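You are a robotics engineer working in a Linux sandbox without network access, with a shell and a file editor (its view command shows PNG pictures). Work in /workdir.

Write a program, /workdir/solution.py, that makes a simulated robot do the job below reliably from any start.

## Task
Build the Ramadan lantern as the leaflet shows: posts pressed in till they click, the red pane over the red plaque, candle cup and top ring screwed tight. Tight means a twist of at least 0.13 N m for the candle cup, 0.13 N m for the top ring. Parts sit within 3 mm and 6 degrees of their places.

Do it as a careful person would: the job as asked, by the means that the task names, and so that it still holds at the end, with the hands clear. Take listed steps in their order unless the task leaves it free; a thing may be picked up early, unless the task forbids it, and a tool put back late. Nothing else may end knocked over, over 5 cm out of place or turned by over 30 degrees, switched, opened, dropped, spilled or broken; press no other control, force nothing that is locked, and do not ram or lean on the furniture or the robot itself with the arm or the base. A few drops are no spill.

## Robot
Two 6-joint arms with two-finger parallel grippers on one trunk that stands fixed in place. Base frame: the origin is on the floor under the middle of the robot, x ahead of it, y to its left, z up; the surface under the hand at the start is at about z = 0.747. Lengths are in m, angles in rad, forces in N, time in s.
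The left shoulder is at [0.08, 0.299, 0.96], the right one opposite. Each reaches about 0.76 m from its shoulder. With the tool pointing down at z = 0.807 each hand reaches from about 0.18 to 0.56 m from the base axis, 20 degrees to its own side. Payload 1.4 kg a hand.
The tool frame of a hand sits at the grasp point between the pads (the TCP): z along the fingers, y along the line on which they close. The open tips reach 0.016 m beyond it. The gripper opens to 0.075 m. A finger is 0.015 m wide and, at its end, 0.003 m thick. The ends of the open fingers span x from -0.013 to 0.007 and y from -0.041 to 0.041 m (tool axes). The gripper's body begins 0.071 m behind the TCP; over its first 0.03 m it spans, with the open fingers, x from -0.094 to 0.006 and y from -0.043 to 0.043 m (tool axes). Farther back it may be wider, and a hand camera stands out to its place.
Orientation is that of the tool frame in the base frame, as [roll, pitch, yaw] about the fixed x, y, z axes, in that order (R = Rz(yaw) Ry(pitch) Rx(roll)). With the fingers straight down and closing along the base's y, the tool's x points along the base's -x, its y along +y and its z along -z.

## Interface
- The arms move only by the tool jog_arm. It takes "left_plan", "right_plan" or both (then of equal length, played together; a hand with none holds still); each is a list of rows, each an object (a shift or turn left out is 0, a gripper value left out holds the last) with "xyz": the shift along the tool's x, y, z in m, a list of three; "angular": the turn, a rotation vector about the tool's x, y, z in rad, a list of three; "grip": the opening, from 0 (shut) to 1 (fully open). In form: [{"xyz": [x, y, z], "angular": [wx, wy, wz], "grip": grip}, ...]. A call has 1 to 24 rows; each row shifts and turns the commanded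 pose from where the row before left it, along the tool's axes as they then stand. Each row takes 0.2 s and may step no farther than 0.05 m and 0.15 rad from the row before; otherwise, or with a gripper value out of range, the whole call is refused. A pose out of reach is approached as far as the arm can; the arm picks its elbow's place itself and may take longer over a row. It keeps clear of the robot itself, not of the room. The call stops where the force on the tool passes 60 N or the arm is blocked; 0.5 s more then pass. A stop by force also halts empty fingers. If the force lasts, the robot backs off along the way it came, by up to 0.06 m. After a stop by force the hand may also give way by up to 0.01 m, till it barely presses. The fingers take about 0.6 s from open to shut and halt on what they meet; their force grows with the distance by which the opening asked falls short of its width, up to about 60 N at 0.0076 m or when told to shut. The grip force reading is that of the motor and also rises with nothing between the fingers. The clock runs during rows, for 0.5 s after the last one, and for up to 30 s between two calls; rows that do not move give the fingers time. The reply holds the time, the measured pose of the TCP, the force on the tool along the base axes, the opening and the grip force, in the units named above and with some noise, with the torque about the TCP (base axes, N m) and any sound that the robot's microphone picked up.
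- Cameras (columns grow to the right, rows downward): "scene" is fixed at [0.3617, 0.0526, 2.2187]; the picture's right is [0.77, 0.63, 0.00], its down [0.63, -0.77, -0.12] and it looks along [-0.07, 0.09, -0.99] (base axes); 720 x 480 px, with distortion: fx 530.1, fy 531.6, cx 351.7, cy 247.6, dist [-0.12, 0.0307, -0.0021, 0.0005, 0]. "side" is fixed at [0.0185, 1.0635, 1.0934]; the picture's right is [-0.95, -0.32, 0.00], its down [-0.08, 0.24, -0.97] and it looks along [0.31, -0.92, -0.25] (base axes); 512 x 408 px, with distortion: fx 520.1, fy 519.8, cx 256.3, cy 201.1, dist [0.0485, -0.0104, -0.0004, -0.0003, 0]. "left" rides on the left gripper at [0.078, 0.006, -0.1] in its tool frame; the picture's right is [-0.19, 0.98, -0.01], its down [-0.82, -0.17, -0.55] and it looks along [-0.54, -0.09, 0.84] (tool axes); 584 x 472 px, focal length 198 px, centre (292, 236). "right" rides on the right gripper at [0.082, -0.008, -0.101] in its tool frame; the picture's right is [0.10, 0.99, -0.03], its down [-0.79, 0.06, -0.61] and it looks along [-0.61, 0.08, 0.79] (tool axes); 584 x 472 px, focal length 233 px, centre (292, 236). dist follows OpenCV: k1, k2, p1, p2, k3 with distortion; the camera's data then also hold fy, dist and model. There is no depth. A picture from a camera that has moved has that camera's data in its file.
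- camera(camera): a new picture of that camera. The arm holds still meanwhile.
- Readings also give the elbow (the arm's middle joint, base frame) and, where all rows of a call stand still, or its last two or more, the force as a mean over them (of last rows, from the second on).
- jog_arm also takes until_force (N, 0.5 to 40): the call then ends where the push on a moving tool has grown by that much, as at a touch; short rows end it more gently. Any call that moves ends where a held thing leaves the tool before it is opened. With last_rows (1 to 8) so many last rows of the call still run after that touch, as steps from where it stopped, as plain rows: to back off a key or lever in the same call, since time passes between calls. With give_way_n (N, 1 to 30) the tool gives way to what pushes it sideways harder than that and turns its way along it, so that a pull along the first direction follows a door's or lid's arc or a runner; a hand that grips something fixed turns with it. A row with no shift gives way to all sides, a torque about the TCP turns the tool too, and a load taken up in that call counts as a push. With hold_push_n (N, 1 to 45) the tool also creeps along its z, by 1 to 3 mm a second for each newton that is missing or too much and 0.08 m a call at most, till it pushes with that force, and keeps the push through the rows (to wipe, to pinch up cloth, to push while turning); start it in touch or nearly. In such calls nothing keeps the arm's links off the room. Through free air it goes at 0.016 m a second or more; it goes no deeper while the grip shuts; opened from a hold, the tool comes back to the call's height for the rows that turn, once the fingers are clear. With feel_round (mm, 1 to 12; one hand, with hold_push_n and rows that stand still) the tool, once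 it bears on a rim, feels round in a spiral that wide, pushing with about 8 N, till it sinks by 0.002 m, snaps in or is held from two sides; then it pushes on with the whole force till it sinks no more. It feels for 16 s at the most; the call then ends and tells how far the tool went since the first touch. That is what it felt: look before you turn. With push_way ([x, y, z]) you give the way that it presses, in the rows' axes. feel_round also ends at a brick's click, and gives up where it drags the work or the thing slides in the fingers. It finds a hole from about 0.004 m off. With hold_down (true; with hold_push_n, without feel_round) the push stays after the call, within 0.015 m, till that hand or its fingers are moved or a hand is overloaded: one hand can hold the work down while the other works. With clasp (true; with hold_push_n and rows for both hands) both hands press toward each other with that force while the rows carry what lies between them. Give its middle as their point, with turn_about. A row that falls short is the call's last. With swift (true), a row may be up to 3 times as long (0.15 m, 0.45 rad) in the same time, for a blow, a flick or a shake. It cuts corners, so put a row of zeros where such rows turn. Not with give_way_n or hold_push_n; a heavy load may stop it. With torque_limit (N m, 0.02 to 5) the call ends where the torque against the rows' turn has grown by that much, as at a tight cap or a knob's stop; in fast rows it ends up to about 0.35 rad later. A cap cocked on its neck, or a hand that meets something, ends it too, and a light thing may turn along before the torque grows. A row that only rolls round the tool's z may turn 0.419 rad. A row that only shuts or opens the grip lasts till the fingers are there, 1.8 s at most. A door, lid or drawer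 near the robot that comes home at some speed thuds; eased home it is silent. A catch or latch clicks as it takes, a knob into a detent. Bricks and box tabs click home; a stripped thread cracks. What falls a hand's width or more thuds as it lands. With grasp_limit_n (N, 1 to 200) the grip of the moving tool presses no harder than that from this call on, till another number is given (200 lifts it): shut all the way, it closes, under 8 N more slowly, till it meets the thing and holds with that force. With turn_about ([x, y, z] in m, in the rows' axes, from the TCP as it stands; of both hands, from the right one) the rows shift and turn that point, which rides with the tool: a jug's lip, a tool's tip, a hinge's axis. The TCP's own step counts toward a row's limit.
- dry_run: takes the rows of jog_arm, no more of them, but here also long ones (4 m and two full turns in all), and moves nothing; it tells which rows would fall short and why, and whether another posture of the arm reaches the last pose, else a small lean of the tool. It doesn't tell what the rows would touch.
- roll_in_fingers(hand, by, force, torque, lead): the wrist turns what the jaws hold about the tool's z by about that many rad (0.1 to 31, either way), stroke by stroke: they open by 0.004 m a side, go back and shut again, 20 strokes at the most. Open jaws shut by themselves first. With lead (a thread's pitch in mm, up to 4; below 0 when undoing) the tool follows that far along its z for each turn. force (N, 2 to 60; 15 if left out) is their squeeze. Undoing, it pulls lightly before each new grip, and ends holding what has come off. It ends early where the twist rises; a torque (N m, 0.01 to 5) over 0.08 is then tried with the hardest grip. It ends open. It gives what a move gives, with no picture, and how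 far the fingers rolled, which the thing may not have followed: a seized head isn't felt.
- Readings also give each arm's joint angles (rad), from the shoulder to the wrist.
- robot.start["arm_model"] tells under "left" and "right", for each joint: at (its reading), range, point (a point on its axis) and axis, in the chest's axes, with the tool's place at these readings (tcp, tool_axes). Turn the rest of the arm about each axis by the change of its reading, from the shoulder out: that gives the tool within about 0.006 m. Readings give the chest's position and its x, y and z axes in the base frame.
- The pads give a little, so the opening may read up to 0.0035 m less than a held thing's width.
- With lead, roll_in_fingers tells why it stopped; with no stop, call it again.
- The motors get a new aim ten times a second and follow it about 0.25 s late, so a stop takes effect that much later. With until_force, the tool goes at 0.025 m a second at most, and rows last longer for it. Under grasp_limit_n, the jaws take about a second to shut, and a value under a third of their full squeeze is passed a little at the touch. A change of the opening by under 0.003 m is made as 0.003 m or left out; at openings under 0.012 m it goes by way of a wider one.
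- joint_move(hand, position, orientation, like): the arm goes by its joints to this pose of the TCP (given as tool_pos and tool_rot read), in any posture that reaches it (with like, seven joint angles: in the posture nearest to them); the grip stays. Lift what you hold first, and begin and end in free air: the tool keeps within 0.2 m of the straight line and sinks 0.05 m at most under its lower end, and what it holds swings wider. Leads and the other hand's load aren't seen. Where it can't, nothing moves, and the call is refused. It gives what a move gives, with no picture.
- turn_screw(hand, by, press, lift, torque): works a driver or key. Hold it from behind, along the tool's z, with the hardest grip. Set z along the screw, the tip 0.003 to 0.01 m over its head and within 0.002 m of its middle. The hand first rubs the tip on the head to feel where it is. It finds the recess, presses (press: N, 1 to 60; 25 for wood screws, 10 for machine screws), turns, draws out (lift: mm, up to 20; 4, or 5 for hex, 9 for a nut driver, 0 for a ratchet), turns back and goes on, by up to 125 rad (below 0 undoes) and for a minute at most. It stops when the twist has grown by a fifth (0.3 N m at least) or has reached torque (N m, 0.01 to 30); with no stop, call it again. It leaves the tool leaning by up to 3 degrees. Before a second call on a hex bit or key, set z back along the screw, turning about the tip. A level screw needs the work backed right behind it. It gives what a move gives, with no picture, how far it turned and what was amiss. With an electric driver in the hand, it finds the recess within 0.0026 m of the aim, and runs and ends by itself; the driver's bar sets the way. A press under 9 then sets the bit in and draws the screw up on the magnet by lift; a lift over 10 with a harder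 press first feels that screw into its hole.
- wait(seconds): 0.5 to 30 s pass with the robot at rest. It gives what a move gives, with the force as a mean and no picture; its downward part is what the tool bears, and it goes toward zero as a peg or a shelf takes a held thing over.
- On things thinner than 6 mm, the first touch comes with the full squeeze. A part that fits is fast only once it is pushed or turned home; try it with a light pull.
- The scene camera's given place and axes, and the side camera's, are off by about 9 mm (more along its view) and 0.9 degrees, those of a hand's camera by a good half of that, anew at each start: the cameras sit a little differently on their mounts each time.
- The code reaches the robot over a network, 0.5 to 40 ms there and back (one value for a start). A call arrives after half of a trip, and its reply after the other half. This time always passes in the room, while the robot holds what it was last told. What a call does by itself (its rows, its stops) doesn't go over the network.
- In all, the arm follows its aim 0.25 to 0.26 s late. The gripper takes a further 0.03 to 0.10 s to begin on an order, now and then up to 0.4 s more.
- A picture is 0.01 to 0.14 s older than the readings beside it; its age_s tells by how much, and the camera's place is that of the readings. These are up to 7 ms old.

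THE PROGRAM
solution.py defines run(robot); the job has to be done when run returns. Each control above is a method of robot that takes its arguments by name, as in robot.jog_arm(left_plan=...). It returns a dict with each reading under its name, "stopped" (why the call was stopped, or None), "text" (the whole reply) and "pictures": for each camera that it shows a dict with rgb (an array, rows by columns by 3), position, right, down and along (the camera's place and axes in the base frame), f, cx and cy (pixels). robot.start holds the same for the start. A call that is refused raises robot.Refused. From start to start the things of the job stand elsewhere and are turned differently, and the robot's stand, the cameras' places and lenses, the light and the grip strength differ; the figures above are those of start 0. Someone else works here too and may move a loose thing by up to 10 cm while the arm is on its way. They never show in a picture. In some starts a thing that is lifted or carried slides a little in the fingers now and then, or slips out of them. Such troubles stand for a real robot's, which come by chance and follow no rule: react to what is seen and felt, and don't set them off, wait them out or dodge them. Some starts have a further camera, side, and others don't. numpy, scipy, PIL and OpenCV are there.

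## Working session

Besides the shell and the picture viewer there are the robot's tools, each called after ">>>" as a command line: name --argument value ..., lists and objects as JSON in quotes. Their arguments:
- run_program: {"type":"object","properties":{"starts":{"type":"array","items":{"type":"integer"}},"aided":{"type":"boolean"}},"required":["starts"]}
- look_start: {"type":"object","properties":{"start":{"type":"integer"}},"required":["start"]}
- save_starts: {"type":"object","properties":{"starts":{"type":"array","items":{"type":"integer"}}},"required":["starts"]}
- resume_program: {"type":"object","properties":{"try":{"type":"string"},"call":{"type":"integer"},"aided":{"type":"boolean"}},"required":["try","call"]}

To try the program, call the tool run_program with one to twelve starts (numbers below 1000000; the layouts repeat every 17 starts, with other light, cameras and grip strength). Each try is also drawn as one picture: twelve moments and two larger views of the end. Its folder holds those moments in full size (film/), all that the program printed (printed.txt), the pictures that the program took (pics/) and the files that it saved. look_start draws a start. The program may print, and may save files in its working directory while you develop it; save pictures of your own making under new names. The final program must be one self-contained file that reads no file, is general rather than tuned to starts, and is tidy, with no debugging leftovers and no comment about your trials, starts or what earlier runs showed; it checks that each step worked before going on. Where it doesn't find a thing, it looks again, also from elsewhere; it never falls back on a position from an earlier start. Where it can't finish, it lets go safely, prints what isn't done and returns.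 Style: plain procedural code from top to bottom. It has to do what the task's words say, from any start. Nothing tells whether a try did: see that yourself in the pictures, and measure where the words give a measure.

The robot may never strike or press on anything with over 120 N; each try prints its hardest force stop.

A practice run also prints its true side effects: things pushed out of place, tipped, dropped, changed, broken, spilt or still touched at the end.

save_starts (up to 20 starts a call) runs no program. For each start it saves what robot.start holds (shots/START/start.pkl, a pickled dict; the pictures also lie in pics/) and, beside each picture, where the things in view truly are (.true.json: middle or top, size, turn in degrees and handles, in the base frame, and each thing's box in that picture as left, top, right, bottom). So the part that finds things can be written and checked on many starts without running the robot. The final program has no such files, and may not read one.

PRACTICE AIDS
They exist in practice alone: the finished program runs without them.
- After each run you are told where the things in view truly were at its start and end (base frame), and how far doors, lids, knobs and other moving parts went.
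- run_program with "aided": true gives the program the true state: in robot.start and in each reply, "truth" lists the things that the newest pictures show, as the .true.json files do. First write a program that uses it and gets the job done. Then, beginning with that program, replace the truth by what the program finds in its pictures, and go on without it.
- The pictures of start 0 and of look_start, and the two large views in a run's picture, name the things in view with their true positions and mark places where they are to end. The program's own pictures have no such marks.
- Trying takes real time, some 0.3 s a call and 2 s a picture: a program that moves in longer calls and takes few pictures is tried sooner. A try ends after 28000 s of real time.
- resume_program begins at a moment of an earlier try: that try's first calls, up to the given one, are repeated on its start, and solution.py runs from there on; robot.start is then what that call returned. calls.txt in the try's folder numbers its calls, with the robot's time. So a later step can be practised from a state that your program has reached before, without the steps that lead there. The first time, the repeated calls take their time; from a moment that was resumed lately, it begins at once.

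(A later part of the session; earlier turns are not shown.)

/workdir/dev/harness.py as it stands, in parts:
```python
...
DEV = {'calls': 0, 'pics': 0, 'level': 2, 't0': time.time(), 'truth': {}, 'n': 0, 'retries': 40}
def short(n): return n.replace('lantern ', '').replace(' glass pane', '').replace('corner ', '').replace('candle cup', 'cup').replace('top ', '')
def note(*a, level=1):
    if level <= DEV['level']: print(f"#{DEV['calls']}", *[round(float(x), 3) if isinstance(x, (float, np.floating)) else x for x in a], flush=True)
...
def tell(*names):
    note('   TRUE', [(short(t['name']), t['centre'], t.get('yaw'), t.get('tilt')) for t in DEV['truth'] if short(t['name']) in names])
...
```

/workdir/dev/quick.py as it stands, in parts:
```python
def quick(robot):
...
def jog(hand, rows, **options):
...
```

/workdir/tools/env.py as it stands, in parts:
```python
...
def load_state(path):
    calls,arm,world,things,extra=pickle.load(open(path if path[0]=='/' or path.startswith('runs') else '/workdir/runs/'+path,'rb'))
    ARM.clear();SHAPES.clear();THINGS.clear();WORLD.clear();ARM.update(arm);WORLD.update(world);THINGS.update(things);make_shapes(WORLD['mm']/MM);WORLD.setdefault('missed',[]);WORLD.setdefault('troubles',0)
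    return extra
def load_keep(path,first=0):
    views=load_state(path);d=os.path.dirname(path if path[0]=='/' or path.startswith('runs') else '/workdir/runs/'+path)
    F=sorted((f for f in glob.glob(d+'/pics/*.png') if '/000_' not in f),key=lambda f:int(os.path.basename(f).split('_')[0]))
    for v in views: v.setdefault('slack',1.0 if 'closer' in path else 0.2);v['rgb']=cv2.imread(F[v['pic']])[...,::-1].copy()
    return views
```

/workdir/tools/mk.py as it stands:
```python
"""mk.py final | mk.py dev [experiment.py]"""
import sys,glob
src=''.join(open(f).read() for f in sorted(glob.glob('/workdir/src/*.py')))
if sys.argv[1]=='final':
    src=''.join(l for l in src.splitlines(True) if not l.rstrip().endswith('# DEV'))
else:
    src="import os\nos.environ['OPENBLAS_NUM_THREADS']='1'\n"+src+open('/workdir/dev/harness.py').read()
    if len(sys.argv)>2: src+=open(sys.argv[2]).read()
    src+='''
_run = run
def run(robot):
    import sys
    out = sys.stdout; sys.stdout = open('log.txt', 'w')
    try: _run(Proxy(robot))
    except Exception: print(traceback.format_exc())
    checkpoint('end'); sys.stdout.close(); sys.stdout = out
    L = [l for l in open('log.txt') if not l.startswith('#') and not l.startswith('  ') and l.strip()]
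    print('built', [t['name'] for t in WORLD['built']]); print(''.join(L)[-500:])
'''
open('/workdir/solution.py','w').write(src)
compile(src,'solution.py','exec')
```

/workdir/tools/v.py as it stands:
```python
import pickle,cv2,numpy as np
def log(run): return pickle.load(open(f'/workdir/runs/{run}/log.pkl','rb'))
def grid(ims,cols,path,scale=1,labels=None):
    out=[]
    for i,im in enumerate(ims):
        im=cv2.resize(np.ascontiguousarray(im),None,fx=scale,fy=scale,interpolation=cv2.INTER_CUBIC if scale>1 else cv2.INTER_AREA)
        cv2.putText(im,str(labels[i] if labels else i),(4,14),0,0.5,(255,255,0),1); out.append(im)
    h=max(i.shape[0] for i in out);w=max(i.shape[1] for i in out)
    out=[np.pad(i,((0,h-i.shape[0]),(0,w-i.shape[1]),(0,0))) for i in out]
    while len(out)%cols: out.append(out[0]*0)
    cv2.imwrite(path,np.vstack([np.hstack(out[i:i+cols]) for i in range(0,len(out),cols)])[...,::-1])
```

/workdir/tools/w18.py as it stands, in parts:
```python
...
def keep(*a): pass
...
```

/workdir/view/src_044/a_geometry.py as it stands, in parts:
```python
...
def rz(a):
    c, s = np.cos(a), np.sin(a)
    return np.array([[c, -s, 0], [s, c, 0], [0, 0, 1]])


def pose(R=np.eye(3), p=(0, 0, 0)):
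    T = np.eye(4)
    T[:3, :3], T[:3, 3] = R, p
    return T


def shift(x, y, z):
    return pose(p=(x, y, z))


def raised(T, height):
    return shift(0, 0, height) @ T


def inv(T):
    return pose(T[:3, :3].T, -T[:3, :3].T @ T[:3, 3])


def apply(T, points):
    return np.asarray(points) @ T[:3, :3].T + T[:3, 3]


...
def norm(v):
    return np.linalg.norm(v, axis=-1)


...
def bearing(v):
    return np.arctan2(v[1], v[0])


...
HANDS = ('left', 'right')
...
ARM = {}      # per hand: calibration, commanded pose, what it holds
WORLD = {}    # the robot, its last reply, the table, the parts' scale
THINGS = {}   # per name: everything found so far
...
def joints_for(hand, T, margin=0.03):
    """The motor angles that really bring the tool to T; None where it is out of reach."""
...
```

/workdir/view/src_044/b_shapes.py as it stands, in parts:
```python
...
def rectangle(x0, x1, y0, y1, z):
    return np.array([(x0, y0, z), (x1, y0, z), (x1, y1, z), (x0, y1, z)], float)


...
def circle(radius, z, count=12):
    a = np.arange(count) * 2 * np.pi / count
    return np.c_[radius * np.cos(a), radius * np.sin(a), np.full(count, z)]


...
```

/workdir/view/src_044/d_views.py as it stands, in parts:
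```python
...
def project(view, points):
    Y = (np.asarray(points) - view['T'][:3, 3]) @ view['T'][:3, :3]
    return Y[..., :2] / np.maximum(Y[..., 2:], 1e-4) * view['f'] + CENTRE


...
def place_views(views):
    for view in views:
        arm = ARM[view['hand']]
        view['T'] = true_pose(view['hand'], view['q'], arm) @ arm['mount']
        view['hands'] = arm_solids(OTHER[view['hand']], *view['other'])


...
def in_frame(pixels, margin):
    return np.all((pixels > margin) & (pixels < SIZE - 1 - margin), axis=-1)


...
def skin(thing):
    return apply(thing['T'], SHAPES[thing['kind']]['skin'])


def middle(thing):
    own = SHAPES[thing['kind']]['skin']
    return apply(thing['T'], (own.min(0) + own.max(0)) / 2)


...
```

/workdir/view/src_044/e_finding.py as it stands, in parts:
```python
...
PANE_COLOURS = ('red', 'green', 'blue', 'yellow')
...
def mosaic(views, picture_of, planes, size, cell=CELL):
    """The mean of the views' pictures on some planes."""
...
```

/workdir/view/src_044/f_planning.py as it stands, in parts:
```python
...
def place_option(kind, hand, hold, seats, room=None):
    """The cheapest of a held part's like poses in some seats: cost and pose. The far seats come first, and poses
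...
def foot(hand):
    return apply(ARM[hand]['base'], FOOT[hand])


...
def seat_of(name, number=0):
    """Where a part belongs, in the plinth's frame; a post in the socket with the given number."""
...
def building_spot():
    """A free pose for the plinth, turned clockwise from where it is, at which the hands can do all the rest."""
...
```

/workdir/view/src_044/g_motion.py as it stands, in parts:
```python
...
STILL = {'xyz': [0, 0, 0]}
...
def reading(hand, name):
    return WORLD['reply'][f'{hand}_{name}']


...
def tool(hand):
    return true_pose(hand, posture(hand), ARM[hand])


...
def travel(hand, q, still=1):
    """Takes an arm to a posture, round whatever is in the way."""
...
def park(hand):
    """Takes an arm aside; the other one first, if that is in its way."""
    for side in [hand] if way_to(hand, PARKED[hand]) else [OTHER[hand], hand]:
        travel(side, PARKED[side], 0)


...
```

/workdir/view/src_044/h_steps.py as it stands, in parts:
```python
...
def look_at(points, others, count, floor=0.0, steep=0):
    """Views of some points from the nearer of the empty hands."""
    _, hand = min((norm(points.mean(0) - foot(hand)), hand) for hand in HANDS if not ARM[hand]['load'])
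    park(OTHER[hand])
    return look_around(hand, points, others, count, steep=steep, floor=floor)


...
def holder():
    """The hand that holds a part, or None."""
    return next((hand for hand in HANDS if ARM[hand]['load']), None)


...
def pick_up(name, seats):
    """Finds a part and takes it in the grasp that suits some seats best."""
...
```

View /workdir/view/a.png

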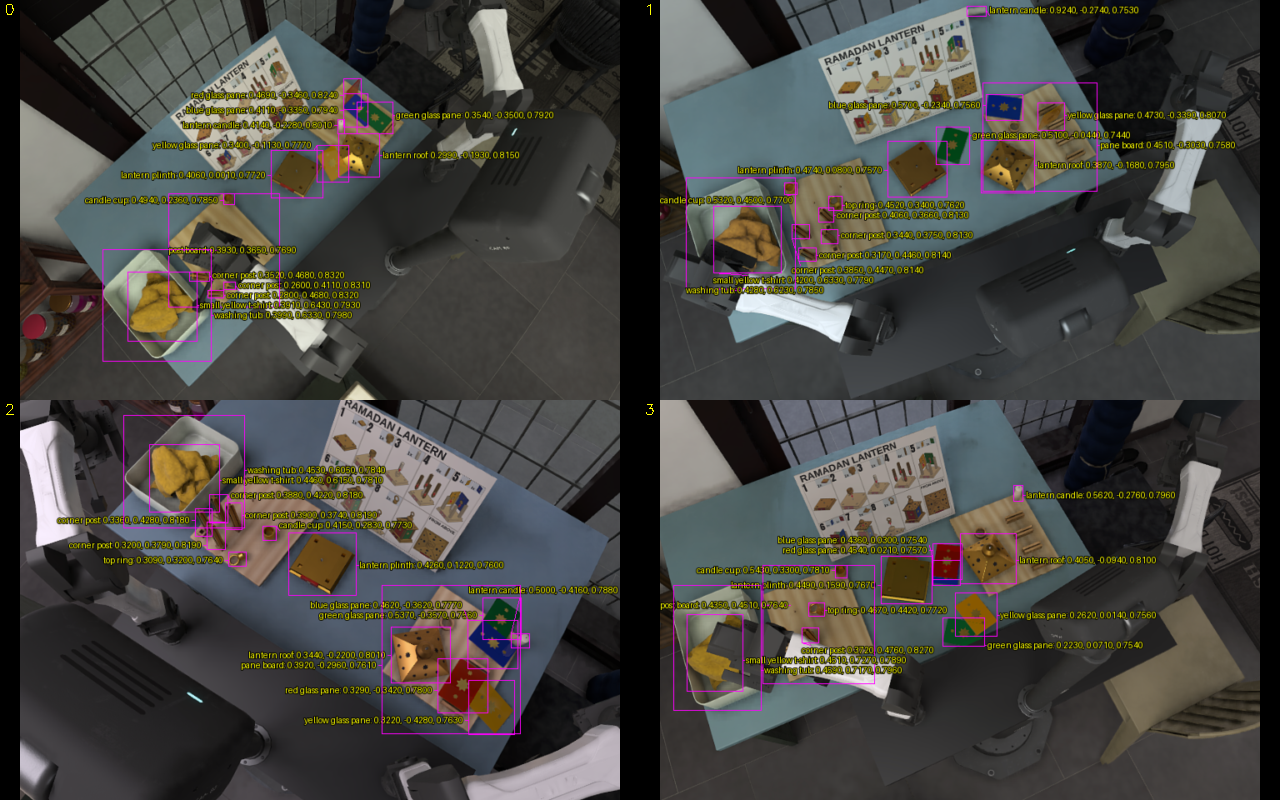

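```bash
cd /workdir && cat > tools/w19.py <<'E'
exec(open('/workdir/tools/env.py').read())
import re
for f in sorted(glob.glob('runs/04[0-4]*/log.txt')):
    d=os.path.dirname(f); g=None; times={int(l.split()[0]):float(l.split()[1]) for l in open(d+'/calls.txt') if l[0].isdigit()}
    L=open(f).read().split('\n'); lifts=0
    for i,l in enumerate(L):
        m=re.match(r'#(\d+) gripped',l)
        if m: g=int(m.group(1)); lifts+=1
        m=re.match(r'Trouble: the (.*) has slipped out',l)
        if m:
            n=int(re.match(r'#(\d+)',L[i+1]).group(1)); name=m.group(1)
            pre=sorted(p for p in glob.glob(d+'/keep_*pregrasp.pkl') if int(p.split('keep_')[1][:4])<n)[-1]
            load_state(pre); p0=middle(THINGS[name])
            load_state(d+f'/state_trouble{n}.pkl'); t=THINGS[name]
            h=min(HANDS,key=lambda h:reading(h,'width')); t['T']=tool(h)@t['hold']
            print(d[5:],name,'lift',lifts,'dt',round(times.get(n,0)-times.get(g,0),1),'bottom',round((skin(t)[:,2].min()-WORLD['table'])*1000),'aside',round(norm((middle(t)-p0)[:2])*1000))
E
python3 tools/w19.py
```

```text
040_start102 post 3 lift 3 dt 28.6 bottom 329 aside 194
040_start106 cup lift 1 dt 3.4 bottom 89 aside 1
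040_start106 post 4 lift 5 dt 3.4 bottom 81 aside 1
040_start106 post 4 lift 9 dt 27.6 bottom 35 aside 221
040_start106 post 2 lift 12 dt 6.3 bottom 41 aside 255
040_start109 post 1 lift 5 dt 6.5 bottom 48 aside 255
042_start115 roof lift 11 dt 6.7 bottom 164 aside 112
042_start117 post 2 lift 3 dt 7.6 bottom 50 aside 271
042_start120 post 3 lift 3 dt 6.6 bottom 243 aside 32
042_start121 roof lift 11 dt 2.3 bottom 36 aside 2
042_start121 ring lift 13 dt 15.2 bottom 423 aside 193
042_start122 post 1 lift 4 dt 4.4 bottom 135 aside 1
043_start144 post 2 lift 5 dt 8.0 bottom 138 aside 280
044_start201 roof lift 11 dt 3.8 bottom 105 aside 1
044_start203 red lift 10 dt 3.3 bottom 84 aside 0
044_start207 post 2 lift 6 dt 4.4 bottom 135 aside 1
```

```bash
cd /workdir && grep -n "^def bench" -A8 src/e_finding.py; sed -n '/^def find_blocks/,/^def resting/p' src/e_finding.py | head -5; awk '/^def .*block/{p=1} /^def resting/{p=0} p' src/e_finding.py; sed -n '/^def share_sunk/,$p' src/e_finding.py
```

```text
83:def bench():
84-    """The strip of the table in front of the leaflet, as a patch: its corner's pose and its size in cells."""
85-    corner = THINGS['leaflet']['T'] @ shift(-0.6, -0.42, 0)
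86-    return raised(corner, WORLD['table'] - corner[2, 3]), np.array([400, 170])
87-
88-
89-def patch_around(point, reach):
90-    return shift(point[0] - reach, point[1] - reach, WORLD['table']), np.full(2, int(2 * reach / CELL))
91-
def find_blocks(views, height, size, slack, count):
    """Finds the level rectangles of about a size that stand on the bench, such as the boards; returns their solids,
    blunt at the corners and narrower at the foot."""
    corner, cells = bench()[0] @ shift(-0.18, -0.03, 0), bench()[1] + [120, 40]
    edges, found, blocks = level_edges(views, (corner, cells), height), [], []
def find_blocks(views, height, size, slack, count):
    """Finds the level rectangles of about a size that stand on the bench, such as the boards; returns their solids,
    blunt at the corners and narrower at the foot."""
    corner, cells = bench()[0] @ shift(-0.18, -0.03, 0), bench()[1] + [120, 40]
    edges, found, blocks = level_edges(views, (corner, cells), height), [], []
    half, leeway = (np.array(size) / 2 / CELL).round().astype(int), int(slack / CELL)
    for turn in np.radians(np.arange(-30, 30.1, 0.75)):
        T = about(np.r_[cells / 2, 0], rz(turn))
        along = cv2.warpAffine((edges * np.exp(-2j * turn)).real, T[[1, 0]][:, [1, 0, 3]], cells[::-1],
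                               flags=cv2.INTER_LINEAR | cv2.WARP_INVERSE_MAP)
        lines = [cv2.blur(along, (2 * half[1] - 9, 1)), cv2.blur(-along, (1, 2 * half[0] - 9))]
        near = [np.sqrt(np.maximum(maximum_filter1d(lines[k], 2 * leeway + 1, k), 0)) for k in (0, 1)]
        score = sum(np.roll(near[k], side * half[k], k) for k in (0, 1) for side in (-1, 1)) / 4
        for cell in best_cells(score * (score == maximum_filter1d(score.max(1), 150)[:, None]), count):
            steps = [cell[k] + side * half[k] + np.arange(-leeway, leeway + 1) for k in (0, 1) for side in (-1, 1)]
            cuts = [lines[0][:, cell[1]]] * 2 + [lines[1][cell[0]]] * 2
            sides = [step[cut.take(step, mode='clip').argmax()] for step, cut in zip(steps, cuts)]
            found.append((score[tuple(cell)], apply(corner, apply(T, rectangle(*sides, height / CELL)) * CELL)))
    for score, top in sorted(found, key=lambda pair: -pair[0]):
        if score > 0.48 and len(blocks) < count and all(norm(top.mean(0) - b.mean(0)) > 0.3 for b in blocks):
            note('block', score, top.mean(0), level=2)  # DEV
            top = np.array([top[k] + 0.14 * height * unit(top[k - n] - top[k]) for k in range(4) for n in (1, 3)])
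            blocks.append(np.vstack([top, top + height * (0.8 * (top.mean(0) - top) - UP)]))
    return blocks


def refit_blocks(point, views):
    """Fits the boards' tops and the tub anew where they come close to a point."""
    for n, corners in enumerate(WORLD['blocks']):
        corners, tub = corners - point, bool(np.ptp(corners[:, 2]) > 0.05)
        marks = np.vstack([rim(corners[:8], 0.006)] + [rim(corners[8:], 0.012)] * tub)
        if norm(marks[:, :2]).min() < 0.05:
            SHAPES['block'] = {'faces': faces_of(corners)[None] + [0, 0, 0, 0.002], 'skin': np.zeros((1, 3)),
                               'edges': marks[norm(marks[:, :2]) < 0.11]}
            WORLD['furniture'][len(TRUNK) + n] = faces_of(corners - UP)
            starts = [shift(*point + aside) for aside in PART_ASIDE[:7 + 12 * tub]]
            found = {'kind': 'block', 'T': starts[0]}
            score = fit_from(starts, [found], views, (4, 4, 1 + 3 * tub, 0.3, 0.3, 1.5), (5, 4, 3, 2))
            note('block', n, score, (found['T'] - starts[0])[:3, 3] * 1000)  # DEV
            WORLD['furniture'][len(TRUNK) + n] = faces_of(apply(found['T'] if score > 0.4 else starts[0], corners))


def turn_to_plaque(views):
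    """Turns the plinth's frame so that the red plaque lies on its -y side; tells whether one side is clearly red."""
    plinth, mm, reds = THINGS['plinth'], WORLD['mm'], []
    for k in range(4):
        spots = apply(plinth['T'] @ pose(rz(k * QUARTER)), np.linspace([-18, -66, 14], [18, -66, 14], 9) * mm)
        seen = [tint_at(view, 'red', spots) for view in views if share_seen(view, spots, THINGS.values()) > 0.8]
        reds.append(sum(seen) / (len(seen) + 1))
    move_to(WORLD['built'], plinth['T'] @ pose(rz(np.argmax(reds) * QUARTER)))
    note('plaque', np.array(reds))  # DEV
    return max(reds) > 0.1 + 1.5 * sorted(reds)[2]
def share_sunk(thing):
    """How much of a thing would be within the furniture or the leaflet, whose white is the candle's."""
    solids = np.vstack([WORLD['furniture'], solids_of([THINGS['leaflet']])])
    return (distance(skin(thing) + 0.008 * UP, solids) < -0.002).mean()


def settle(thing, views, hops=0):
    """Fits a thing that is known only roughly; returns how well its edges and its colour bear the result out."""
    views, kind, spread, reaches = best_views(thing, views, 8), thing['kind'], (5, 5, 3, 0.3, 0.3, 12), (4, 3, 2)
    if kind == 'ring':
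        spread, reaches = (1.5, 1.5, 1.5, 6, 6, 6), (2.5, 2)
    elif kind == 'roof' or thing['T'][2, 2] < 0.9:
        spread, hops = (6, 6, 6, 6, 6, 10), 3 * hops
    starts = likeliest_rings(thing, views[:5]) if kind == 'ring' else likely_poses(thing)
    fit_from(starts, [thing], views[:5], spread, (8, 6, 4, 3, 2) if kind in ('plinth', 'roof') else reaches, hops=hops,
             bonus=lambda: contrast(thing, views, 1) / 2 if hops and kind != 'candle' else 0)
    if kind == 'post' and thing['T'][2, 2] < 0.9:
        find_peg(thing, views)
    score = fit([thing], views, spread, (2, 2, 1.5))[0] + contrast(thing, views)
    return score - 2 * share_sunk(thing) if kind == 'candle' else score


def doubtful(name, score):
    """Whether a fit's score is one that another thing, such as a wooden holder, could get too."""
    return score < (0.62 if name == 'candle' else 0.75)


def search(name, views, places):
    """Tries a part at some places in turn, and notes the one where it fits best."""
    best = 0.58
    for tries, T in enumerate(places):
        thing = {'name': name, 'kind': kind_of(name), 'T': T}
        score = settle(thing, views)
        note('   try', name, middle(thing) * 1000, score, contrast(thing, best_views(thing, views, 8)), level=2)  # DEV
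        thing['score'] = score  # DEV
        if score > best:
            best, THINGS[name] = score, {**thing, 'gone': doubtful(name, score)}
        if name in THINGS and not doubtful(name, best - 0.15 + 0.025 * tries) or tries > 10:
            break


def find_parts(names, views, patch, fallen=False):
    """Looks for some parts on a patch of the table; returns the names of those that it misses."""
    volume = cache(lambda colour: colour_volume(views, colour, patch, LAYERS) ** 3)
    edges_at = cache(lambda height: level_edges(views, patch, height))
    for name in names:
        THINGS.pop(name, None)
        kind, colour, places = kind_of(name), colour_of(name), []
        rests = [[R] for R in RESTS[kind]] if fallen else [RESTS[kind][:3 if kind == 'ring' else 1]]
        if colour == 'brass' or fallen:
            places += [places_by_body(kind, some, patch, volume(colour)) for some in rests]
        if kind in ('pane', 'candle', 'ring'):
            places.append(places_by_rim(name, views, patch, edges_at))
        search(name, views, [T for row in zip_longest(*places) for T in row if T is not None])
    return [name for name in names if name not in THINGS]


def find_leaflet(views, points):
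    """Finds the leaning plane that holds most features, and the page from how they spread in it."""
    points, best = points[(points[:, 2] > WORLD['table'] - 0.04) & (norm(points[:, :2]) < 1.1)], (0, None, None)
    for turn in np.radians(np.arange(-170, -10, 0.5)):
        R = rz(turn) @ rx(QUARTER - PAGE_LEAN)
        depth = points @ R[:, 2]
        close = np.exp(-((depth - depth[:, None]) / 0.004) ** 2)
        if close.sum(1).max() > best[0]:
            best = (close.sum(1).max(), R, points[close[close.sum(1).argmax()] > 0.3])
    _, R, printed = best
    printed = printed[np.all(np.abs((printed - np.median(printed, 0)) @ R) < [0.3, 0.22, 1], axis=1)]
    normal = np.linalg.svd(printed - printed.mean(0))[2][2]
    R = rotmat(np.cross(R[:, 2], normal) * np.sign(R[:, 2] @ normal)) @ R
    low, high = np.percentile(printed @ R, [2, 98], axis=0)
    page = pose(R, R @ ((low + high) / 2 - [0, PAGE_HEIGHT * MM / 2, 0]))
    leaflet = THINGS['leaflet'] = {'name': 'leaflet', 'kind': 'leaflet', 'T': page @ pose(rx(PAGE_LEAN - QUARTER))}
    views = best_views(leaflet, views, 10)
    for step, reaches in ((0.015, (8, 5, 3)), (0.006, (5, 4, 3, 2))):
        starts = [shift(*R @ [x, y, 0]) @ leaflet['T'] for x, y in product((-step, 0, step), repeat=2)]
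        fit_from(starts, [leaflet], views[:6], (10, 10, 1, 0.2, 0.2, 2), reaches, page)
    return fit([leaflet], views, (4, 4, 2, 0.5, 0.5, 1), frame=page)[0] > 0.4


def read_leaflet(views):
    """The panes' colours in the order back, left, right, front, from the leaflet's fifth and sixth picture."""
    leaflet = THINGS['leaflet']
    page, views = leaflet['T'] @ pose(rx(QUARTER - PAGE_LEAN)), best_views(leaflet, views, 6)
    patches = [page @ shift(x * MM, y * MM, 0) for x, y in ((165, 208), (141, 204), (-154, 66), (-90, 225))]
    colours = np.median(mosaic(views, lambda view: view['rgb'], patches, np.array([12, 18]), MM), axis=(1, 2))
    r, g, b = np.log((colours[:3] + 6) / (colours[3] + 6)).T
    looks = {'green': g - (r + b) / 2, 'blue': b - g, 'yellow': r - (g + b) / 2}
    note('leaflet', looks, level=2)  # DEV
    return (*max(permutations(looks), key=lambda order: sum(looks[c][i] for i, c in enumerate(order))), 'red')


def level_on(thing, views):
    """Turns the frame so that a thing stands level in it, and takes the table's height from its foot."""
    motion = about(thing['T'][:3, 3], rotmat(np.cross(thing['T'][:3, 2], UP)))
    for holder, key in [(arm, 'base') for arm in ARM.values()] + [(other, 'T') for other in THINGS.values()]:
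        holder[key] = motion @ holder[key]
    place_views(views)
    WORLD['table'] = thing['T'][2, 3]


def find_plinth(views):
    """Finds the plinth, trying several sizes, and takes the size of all parts from it."""
    tried = []
    for scale in (0.94, 0.98, 1.02):
        make_shapes(scale)
        if not find_parts(['plinth'], views, bench()):
            plinth = THINGS['plinth']
            for _ in range(3):
                score, growth = fit([plinth], best_views(plinth, views, 16), (4, 4, 4, 0.3, 0.3, 3), growth=0.03)
                make_shapes(WORLD['mm'] / MM * (1 + growth))
            tried.append((score, WORLD['mm'] / MM, plinth))
    if tried:
        note('plinth', [(round(a, 2), round(b, 3)) for a, b, _ in tried], level=2)  # DEV
        _, scale, THINGS['plinth'] = max(tried, key=lambda row: row[0])
        THINGS['plinth']['score'] = _  # DEV
        make_shapes(scale)
    return bool(tried)


def find_blocks(views, height, size, slack, count):
    """Finds the level rectangles of about a size that stand on the bench, such as the boards; returns their solids,
    blunt at the corners and narrower at the foot."""
    corner, cells = bench()[0] @ shift(-0.18, -0.03, 0), bench()[1] + [120, 40]
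    edges, found, blocks = level_edges(views, (corner, cells), height), [], []
    half, leeway = (np.array(size) / 2 / CELL).round().astype(int), int(slack / CELL)
    for turn in np.radians(np.arange(-30, 30.1, 0.75)):
        T = about(np.r_[cells / 2, 0], rz(turn))
        along = cv2.warpAffine((edges * np.exp(-2j * turn)).real, T[[1, 0]][:, [1, 0, 3]], cells[::-1],
                               flags=cv2.INTER_LINEAR | cv2.WARP_INVERSE_MAP)
        lines = [cv2.blur(along, (2 * half[1] - 9, 1)), cv2.blur(-along, (1, 2 * half[0] - 9))]
        near = [np.sqrt(np.maximum(maximum_filter1d(lines[k], 2 * leeway + 1, k), 0)) for k in (0, 1)]
        score = sum(np.roll(near[k], side * half[k], k) for k in (0, 1) for side in (-1, 1)) / 4
        for cell in best_cells(score * (score == maximum_filter1d(score.max(1), 150)[:, None]), count):
            steps = [cell[k] + side * half[k] + np.arange(-leeway, leeway + 1) for k in (0, 1) for side in (-1, 1)]
            cuts = [lines[0][:, cell[1]]] * 2 + [lines[1][cell[0]]] * 2
            sides = [step[cut.take(step, mode='clip').argmax()] for step, cut in zip(steps, cuts)]
            found.append((score[tuple(cell)], apply(corner, apply(T, rectangle(*sides, height / CELL)) * CELL)))
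    for score, top in sorted(found, key=lambda pair: -pair[0]):
        if score > 0.48 and len(blocks) < count and all(norm(top.mean(0) - b.mean(0)) > 0.3 for b in blocks):
            note('block', score, top.mean(0), level=2)  # DEV
            top = np.array([top[k] + 0.14 * height * unit(top[k - n] - top[k]) for k in range(4) for n in (1, 3)])
            blocks.append(np.vstack([top, top + height * (0.8 * (top.mean(0) - top) - UP)]))
    return blocks


def refit_blocks(point, views):
    """Fits the boards' tops and the tub anew where they come close to a point."""
    for n, corners in enumerate(WORLD['blocks']):
        corners, tub = corners - point, bool(np.ptp(corners[:, 2]) > 0.05)
        marks = np.vstack([rim(corners[:8], 0.006)] + [rim(corners[8:], 0.012)] * tub)
        if norm(marks[:, :2]).min() < 0.05:
            SHAPES['block'] = {'faces': faces_of(corners)[None] + [0, 0, 0, 0.002], 'skin': np.zeros((1, 3)),
                               'edges': marks[norm(marks[:, :2]) < 0.11]}
            WORLD['furniture'][len(TRUNK) + n] = faces_of(corners - UP)
            starts = [shift(*point + aside) for aside in PART_ASIDE[:7 + 12 * tub]]
            found = {'kind': 'block', 'T': starts[0]}
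            score = fit_from(starts, [found], views, (4, 4, 1 + 3 * tub, 0.3, 0.3, 1.5), (5, 4, 3, 2))
            note('block', n, score, (found['T'] - starts[0])[:3, 3] * 1000)  # DEV
            WORLD['furniture'][len(TRUNK) + n] = faces_of(apply(found['T'] if score > 0.4 else starts[0], corners))


def turn_to_plaque(views):
    """Turns the plinth's frame so that the red plaque lies on its -y side; tells whether one side is clearly red."""
    plinth, mm, reds = THINGS['plinth'], WORLD['mm'], []
    for k in range(4):
        spots = apply(plinth['T'] @ pose(rz(k * QUARTER)), np.linspace([-18, -66, 14], [18, -66, 14], 9) * mm)
        seen = [tint_at(view, 'red', spots) for view in views if share_seen(view, spots, THINGS.values()) > 0.8]
        reds.append(sum(seen) / (len(seen) + 1))
    move_to(WORLD['built'], plinth['T'] @ pose(rz(np.argmax(reds) * QUARTER)))
    note('plaque', np.array(reds))  # DEV
    return max(reds) > 0.1 + 1.5 * sorted(reds)[2]
```

```bash
cd /workdir && cat > tools/w20.py <<'E'
exec(open('/workdir/tools/env.py').read())
ims=[]
for f in ['044_start203/keep_0758_closerred','044_start200/keep_0088_survey','044_start201/keep_0088_survey','044_start208/keep_0088_survey','044_start197/keep_0088_survey','044_start199/keep_0088_survey']:
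    views=load_keep('runs/'+f+'.pkl')
    if 'survey' in f: load_state('runs/'+f.split('/')[0]+'/state_survey.pkl'); place_views(views)
    mm=WORLD['mm']; c=min(WORLD['blocks'],key=lambda c:norm(c.mean(0)-foot('right')))
    B=pose(rz(bearing(c[2]-c[1])),c[:8].mean(0))
    p=apply(B,np.array([60,-30,10])*mm)
    views=sorted([v for v in views if in_frame(project(v,p),60)],key=lambda v:norm(v['T'][:3,3]-p))[:5]
    m=mosaic(views,lambda v:v['rgb'],[B@shift(10*mm,-150*mm,20*mm)],np.array([240,480]),mm/2)[0]
    im=np.ascontiguousarray(np.clip(m*1.3,0,255).astype(np.uint8))
    for k in range(4):
        y=-114.5+58*k
        cv2.rectangle(im,(int((y-10.5+150)*2),int((60-26-10)*2)),(int((y+10.5+150)*2),int((60+26-10)*2)),(0,255,255),1)
    ims.append(im)
grid(ims,2,'view/a.png')
E
python3 tools/w20.py
```

```text
(no output)
```

View /workdir/view/a.png

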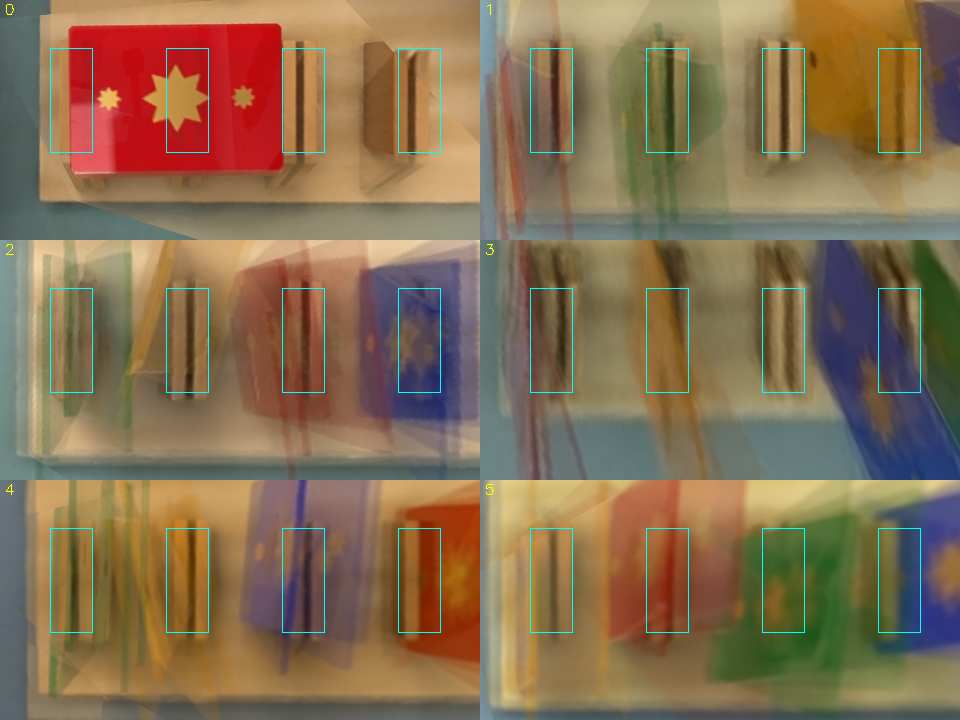

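```bash
cd /workdir && sed -n 1,10p src/e_finding.py; sed -n 16,82p src/e_finding.py; ls runs/047_*/ | grep "search\|closer\|:" | tr '\n' ' '; grep -n "def make_shapes" -A32 src/b_shapes.py | grep -n "skin\|pane"
```

```text
# ---------------------------------------------------------------- finding things by colour and shape

CELL = 0.003
PANE_COLOURS = ('red', 'green', 'blue', 'yellow')
POSTS = ('post 1', 'post 2', 'post 3', 'post 4')
PARTS = ('roof', *POSTS, *PANE_COLOURS, 'candle', 'cup', 'ring')
LAYERS = np.arange(27) * 2 * CELL
# How each kind can rest on a level top; all but the ring are laid out upright.
def learn_greys(views):
    """Each camera's colour cast, from its own grey fingers."""
    for hand in HANDS:
        own = [view for view in views if view['hand'] == hand]
        fingers = cv2.erode(1 - beside_gripper(own[0], 1), np.ones((25, 25), np.uint8)) > 0
        grey = np.median([np.median(view['rgb'][fingers], axis=0) / np.median(view['rgb'][fingers]) for view in own], 0)
        ARM[hand]['grey'] = (grey / grey.mean()).astype(np.float32)


def likeness(view, colour, rgb):
    """How much some pixels of a view look like a colour, from 0 to 1."""
    r, g, b = np.log(rgb / ARM[view['hand']]['grey'] + 6).transpose(2, 0, 1)
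    if colour == 'red':
        value = np.minimum(r - g - 0.45, 2.5 * (r - g) - (r - b)) / 0.5
    elif colour == 'green':
        value = (g - np.maximum(r, b + 0.1)) / 0.3
    elif colour == 'blue':
        value = (b - g - 0.3) / 0.4
    elif colour == 'white':
        value = np.exp(np.minimum(r, b)) / 200
    else:
        value = np.minimum(r - b - 0.45, 4 * (0.66 * (r - b) - r + g)) / 0.9
    return np.clip(value, 0, 1)


def tint_at(view, colour, points):
    return likeness(view, colour, sample(view['rgb'], project(view, points)[None])).mean()


def seen_on(plane, size, cell, view, picture):
    """A picture as it falls on a plane; rows run along the plane's x, columns along its y."""
    P = (inv(view['T']) @ plane)[:3, [1, 0, 3]] * [cell, cell, 1]
    H = np.array([[view['f'], 0, CENTRE[0]], [0, view['f'], CENTRE[1]], [0, 0, 1]]) @ P
    flat = cv2.warpPerspective(picture, H, (size[1], size[0]), flags=cv2.INTER_LINEAR | cv2.WARP_INVERSE_MAP)
    flat[H[2, 0] * np.arange(size[1]) + H[2, 1] * np.arange(size[0])[:, None] + H[2, 2] < 0.02] = 0
    return flat


def trust_in(view, level):
    """How much each pixel counts: the hand not at all; on a level plane the near ones most, the leaflet not."""
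    weight = beside_gripper(view, 4).astype(np.float32)
    if level:
        eye, way = view['T'][:3, 3], rays(view, np.indices((59, 73))[::-1].reshape(2, -1).T * 8 + 3.5)
        nearness = np.exp(-0.7 * (norm(way[:, :2]) / np.maximum(-way[:, 2], 0.01)) ** 2)
        nearness[hidden(eye + 2 * way, eye, np.vstack([solids_of([THINGS['leaflet']]), view['hands']]))] = 0
        weight *= cv2.resize(nearness.reshape(59, 73).astype(np.float32), SIZE)
    return weight


def below(view, plane, size, cell):
    """The first and last cells of the part of a grid that lies near a view."""
    return np.clip((apply(inv(plane), view['T'][:3, 3])[:2] + [[-0.5], [0.5]]) / cell, 0, size).astype(int)


def mosaic(views, picture_of, planes, size, cell=CELL):
    """The mean of the views' pictures on some planes."""
    total = np.zeros((len(planes), *size, np.atleast_3d(picture_of(views[0])).shape[2] + 1), np.float32)
    for view in views:
        low, high = below(view, planes[0], size, cell)
        if np.all(high > low):
            weight = trust_in(view, planes[0][2, 2] > 0.9)
            weighted = np.dstack([np.atleast_3d(picture_of(view)) * weight[..., None], weight]).astype(np.float32)
            for plane, part in zip(planes, total[:, low[0]:high[0], low[1]:high[1]]):
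                part += seen_on(plane @ shift(*low * cell, 0), high - low, cell, view, weighted)
    return total[..., :-1] / (total[..., -1:] + 0.02)


runs/047_start197/: keep_0008_closeryellow.pkl keep_0029_closergreen.pkl keep_0050_closerblue.pkl keep_0062_searchblue.pkl keep_0074_searchblue.pkl keep_0087_searchblue.pkl keep_0100_searchblue.pkl keep_0112_searchblue.pkl keep_0120_closerred.pkl keep_0126_closergreen.pkl keep_0138_searchgreen.pkl keep_0150_searchgreen.pkl keep_0163_searchgreen.pkl keep_0176_searchgreen.pkl keep_0188_searchgreen.pkl runs/047_start200/: keep_0008_closerblue.pkl keep_0033_closergreen.pkl keep_0054_closeryellow.pkl keep_0060_closerblue.pkl keep_0074_searchblue.pkl keep_0081_closerblue.pkl keep_0087_closercandle.pkl keep_0099_searchcandle.pkl keep_0112_searchcandle.pkl keep_0125_searchcandle.pkl keep_0132_closercandle.pkl keep_0146_searchcandle.pkl keep_0159_searchcandle.pkl keep_0167_closerred.pkl runs/047_start202/: keep_0008_closerblue.pkl keep_0030_closeryellow.pkl keep_0036_closergreen.pkl keep_0050_searchgreen.pkl keep_0056_closergreen.pkl keep_0062_closercandle.pkl keep_0084_closergreen.pkl keep_0092_closerred.pkl runs/047_start205/: keep_0008_closergreen.pkl keep_0030_closeryellow.pkl keep_0052_closerblue.pkl keep_0077_closerred.pkl 2:93-    """Fills SHAPES with each kind's solids, skin and fixed edges, in metres."""
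6:97-    pane = block(-PANE_HALF, PANE_HALF, -1.5, 1.5, 0, PANE_TOP)
10:101-    solids['pane'] = [pane]
22:113-             'pane': [ribs(pane[:4], pane[4:], 6), rim(pane[:4], 7), rim(pane[4:], 5)],
31:122-                        'skin': skin_of(scaled, 0.002 + np.ptp(np.vstack(scaled), axis=0).max() / 12),
```

```bash
cd /workdir && cat dev/quick.py > dev/z14.py; cat >> dev/z14.py <<'E'


def run(robot):
    quick(robot)
    spot, rng = building_spot(), np.random.default_rng(int(ARM['left']['f'] * 100))
    global loose_parts
    loose_parts = lambda: []
    down = set()
    for name in WORLD['panes']:
        if name in down: continue
        seats = [spot @ seat_of(name)]
        DEV['drop'] = n = int(rng.uniform(8, 24))
        try:
            pick_up(name, seats)
            hand = holder(); thing = THINGS[name]
            T = place_option('pane', hand, thing['hold'], seats)[1]
            travel(hand, joints_for(hand, raised(T @ inv(thing['hold']), 0.13)))
            DEV['drop'] = 0; jog(hand, [STILL] * 3)
        except RuntimeError as e: note(name, n, e)
        park('right')
        truth = robot.camera(camera='scene')['truth']
        for t in truth:
            other = short(t['name'])
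            if other in PANE_COLOURS and t['tilt'] > 5 and other not in down:
                down.add(other); DEV['truth'] = truth; tell(other)
                place = np.r_[middle(THINGS[other])[:2], WORLD['table']]
                WORLD['case'] = (place, t)
                keep('fallen' + other, look_at(place + circle(0.14, 0.02), [], 6, WORLD['table'] + 0.135, steep=2))
                THINGS.pop(other)
E
python3 tools/mk.py dev dev/z14.py; sed -i "s/    print('built', \[t\['name'\] for t in WORLD\['built'\]\]); print/    print('built', len(WORLD['built'])); print/" tools/mk.py
```

```text
(no output)
```

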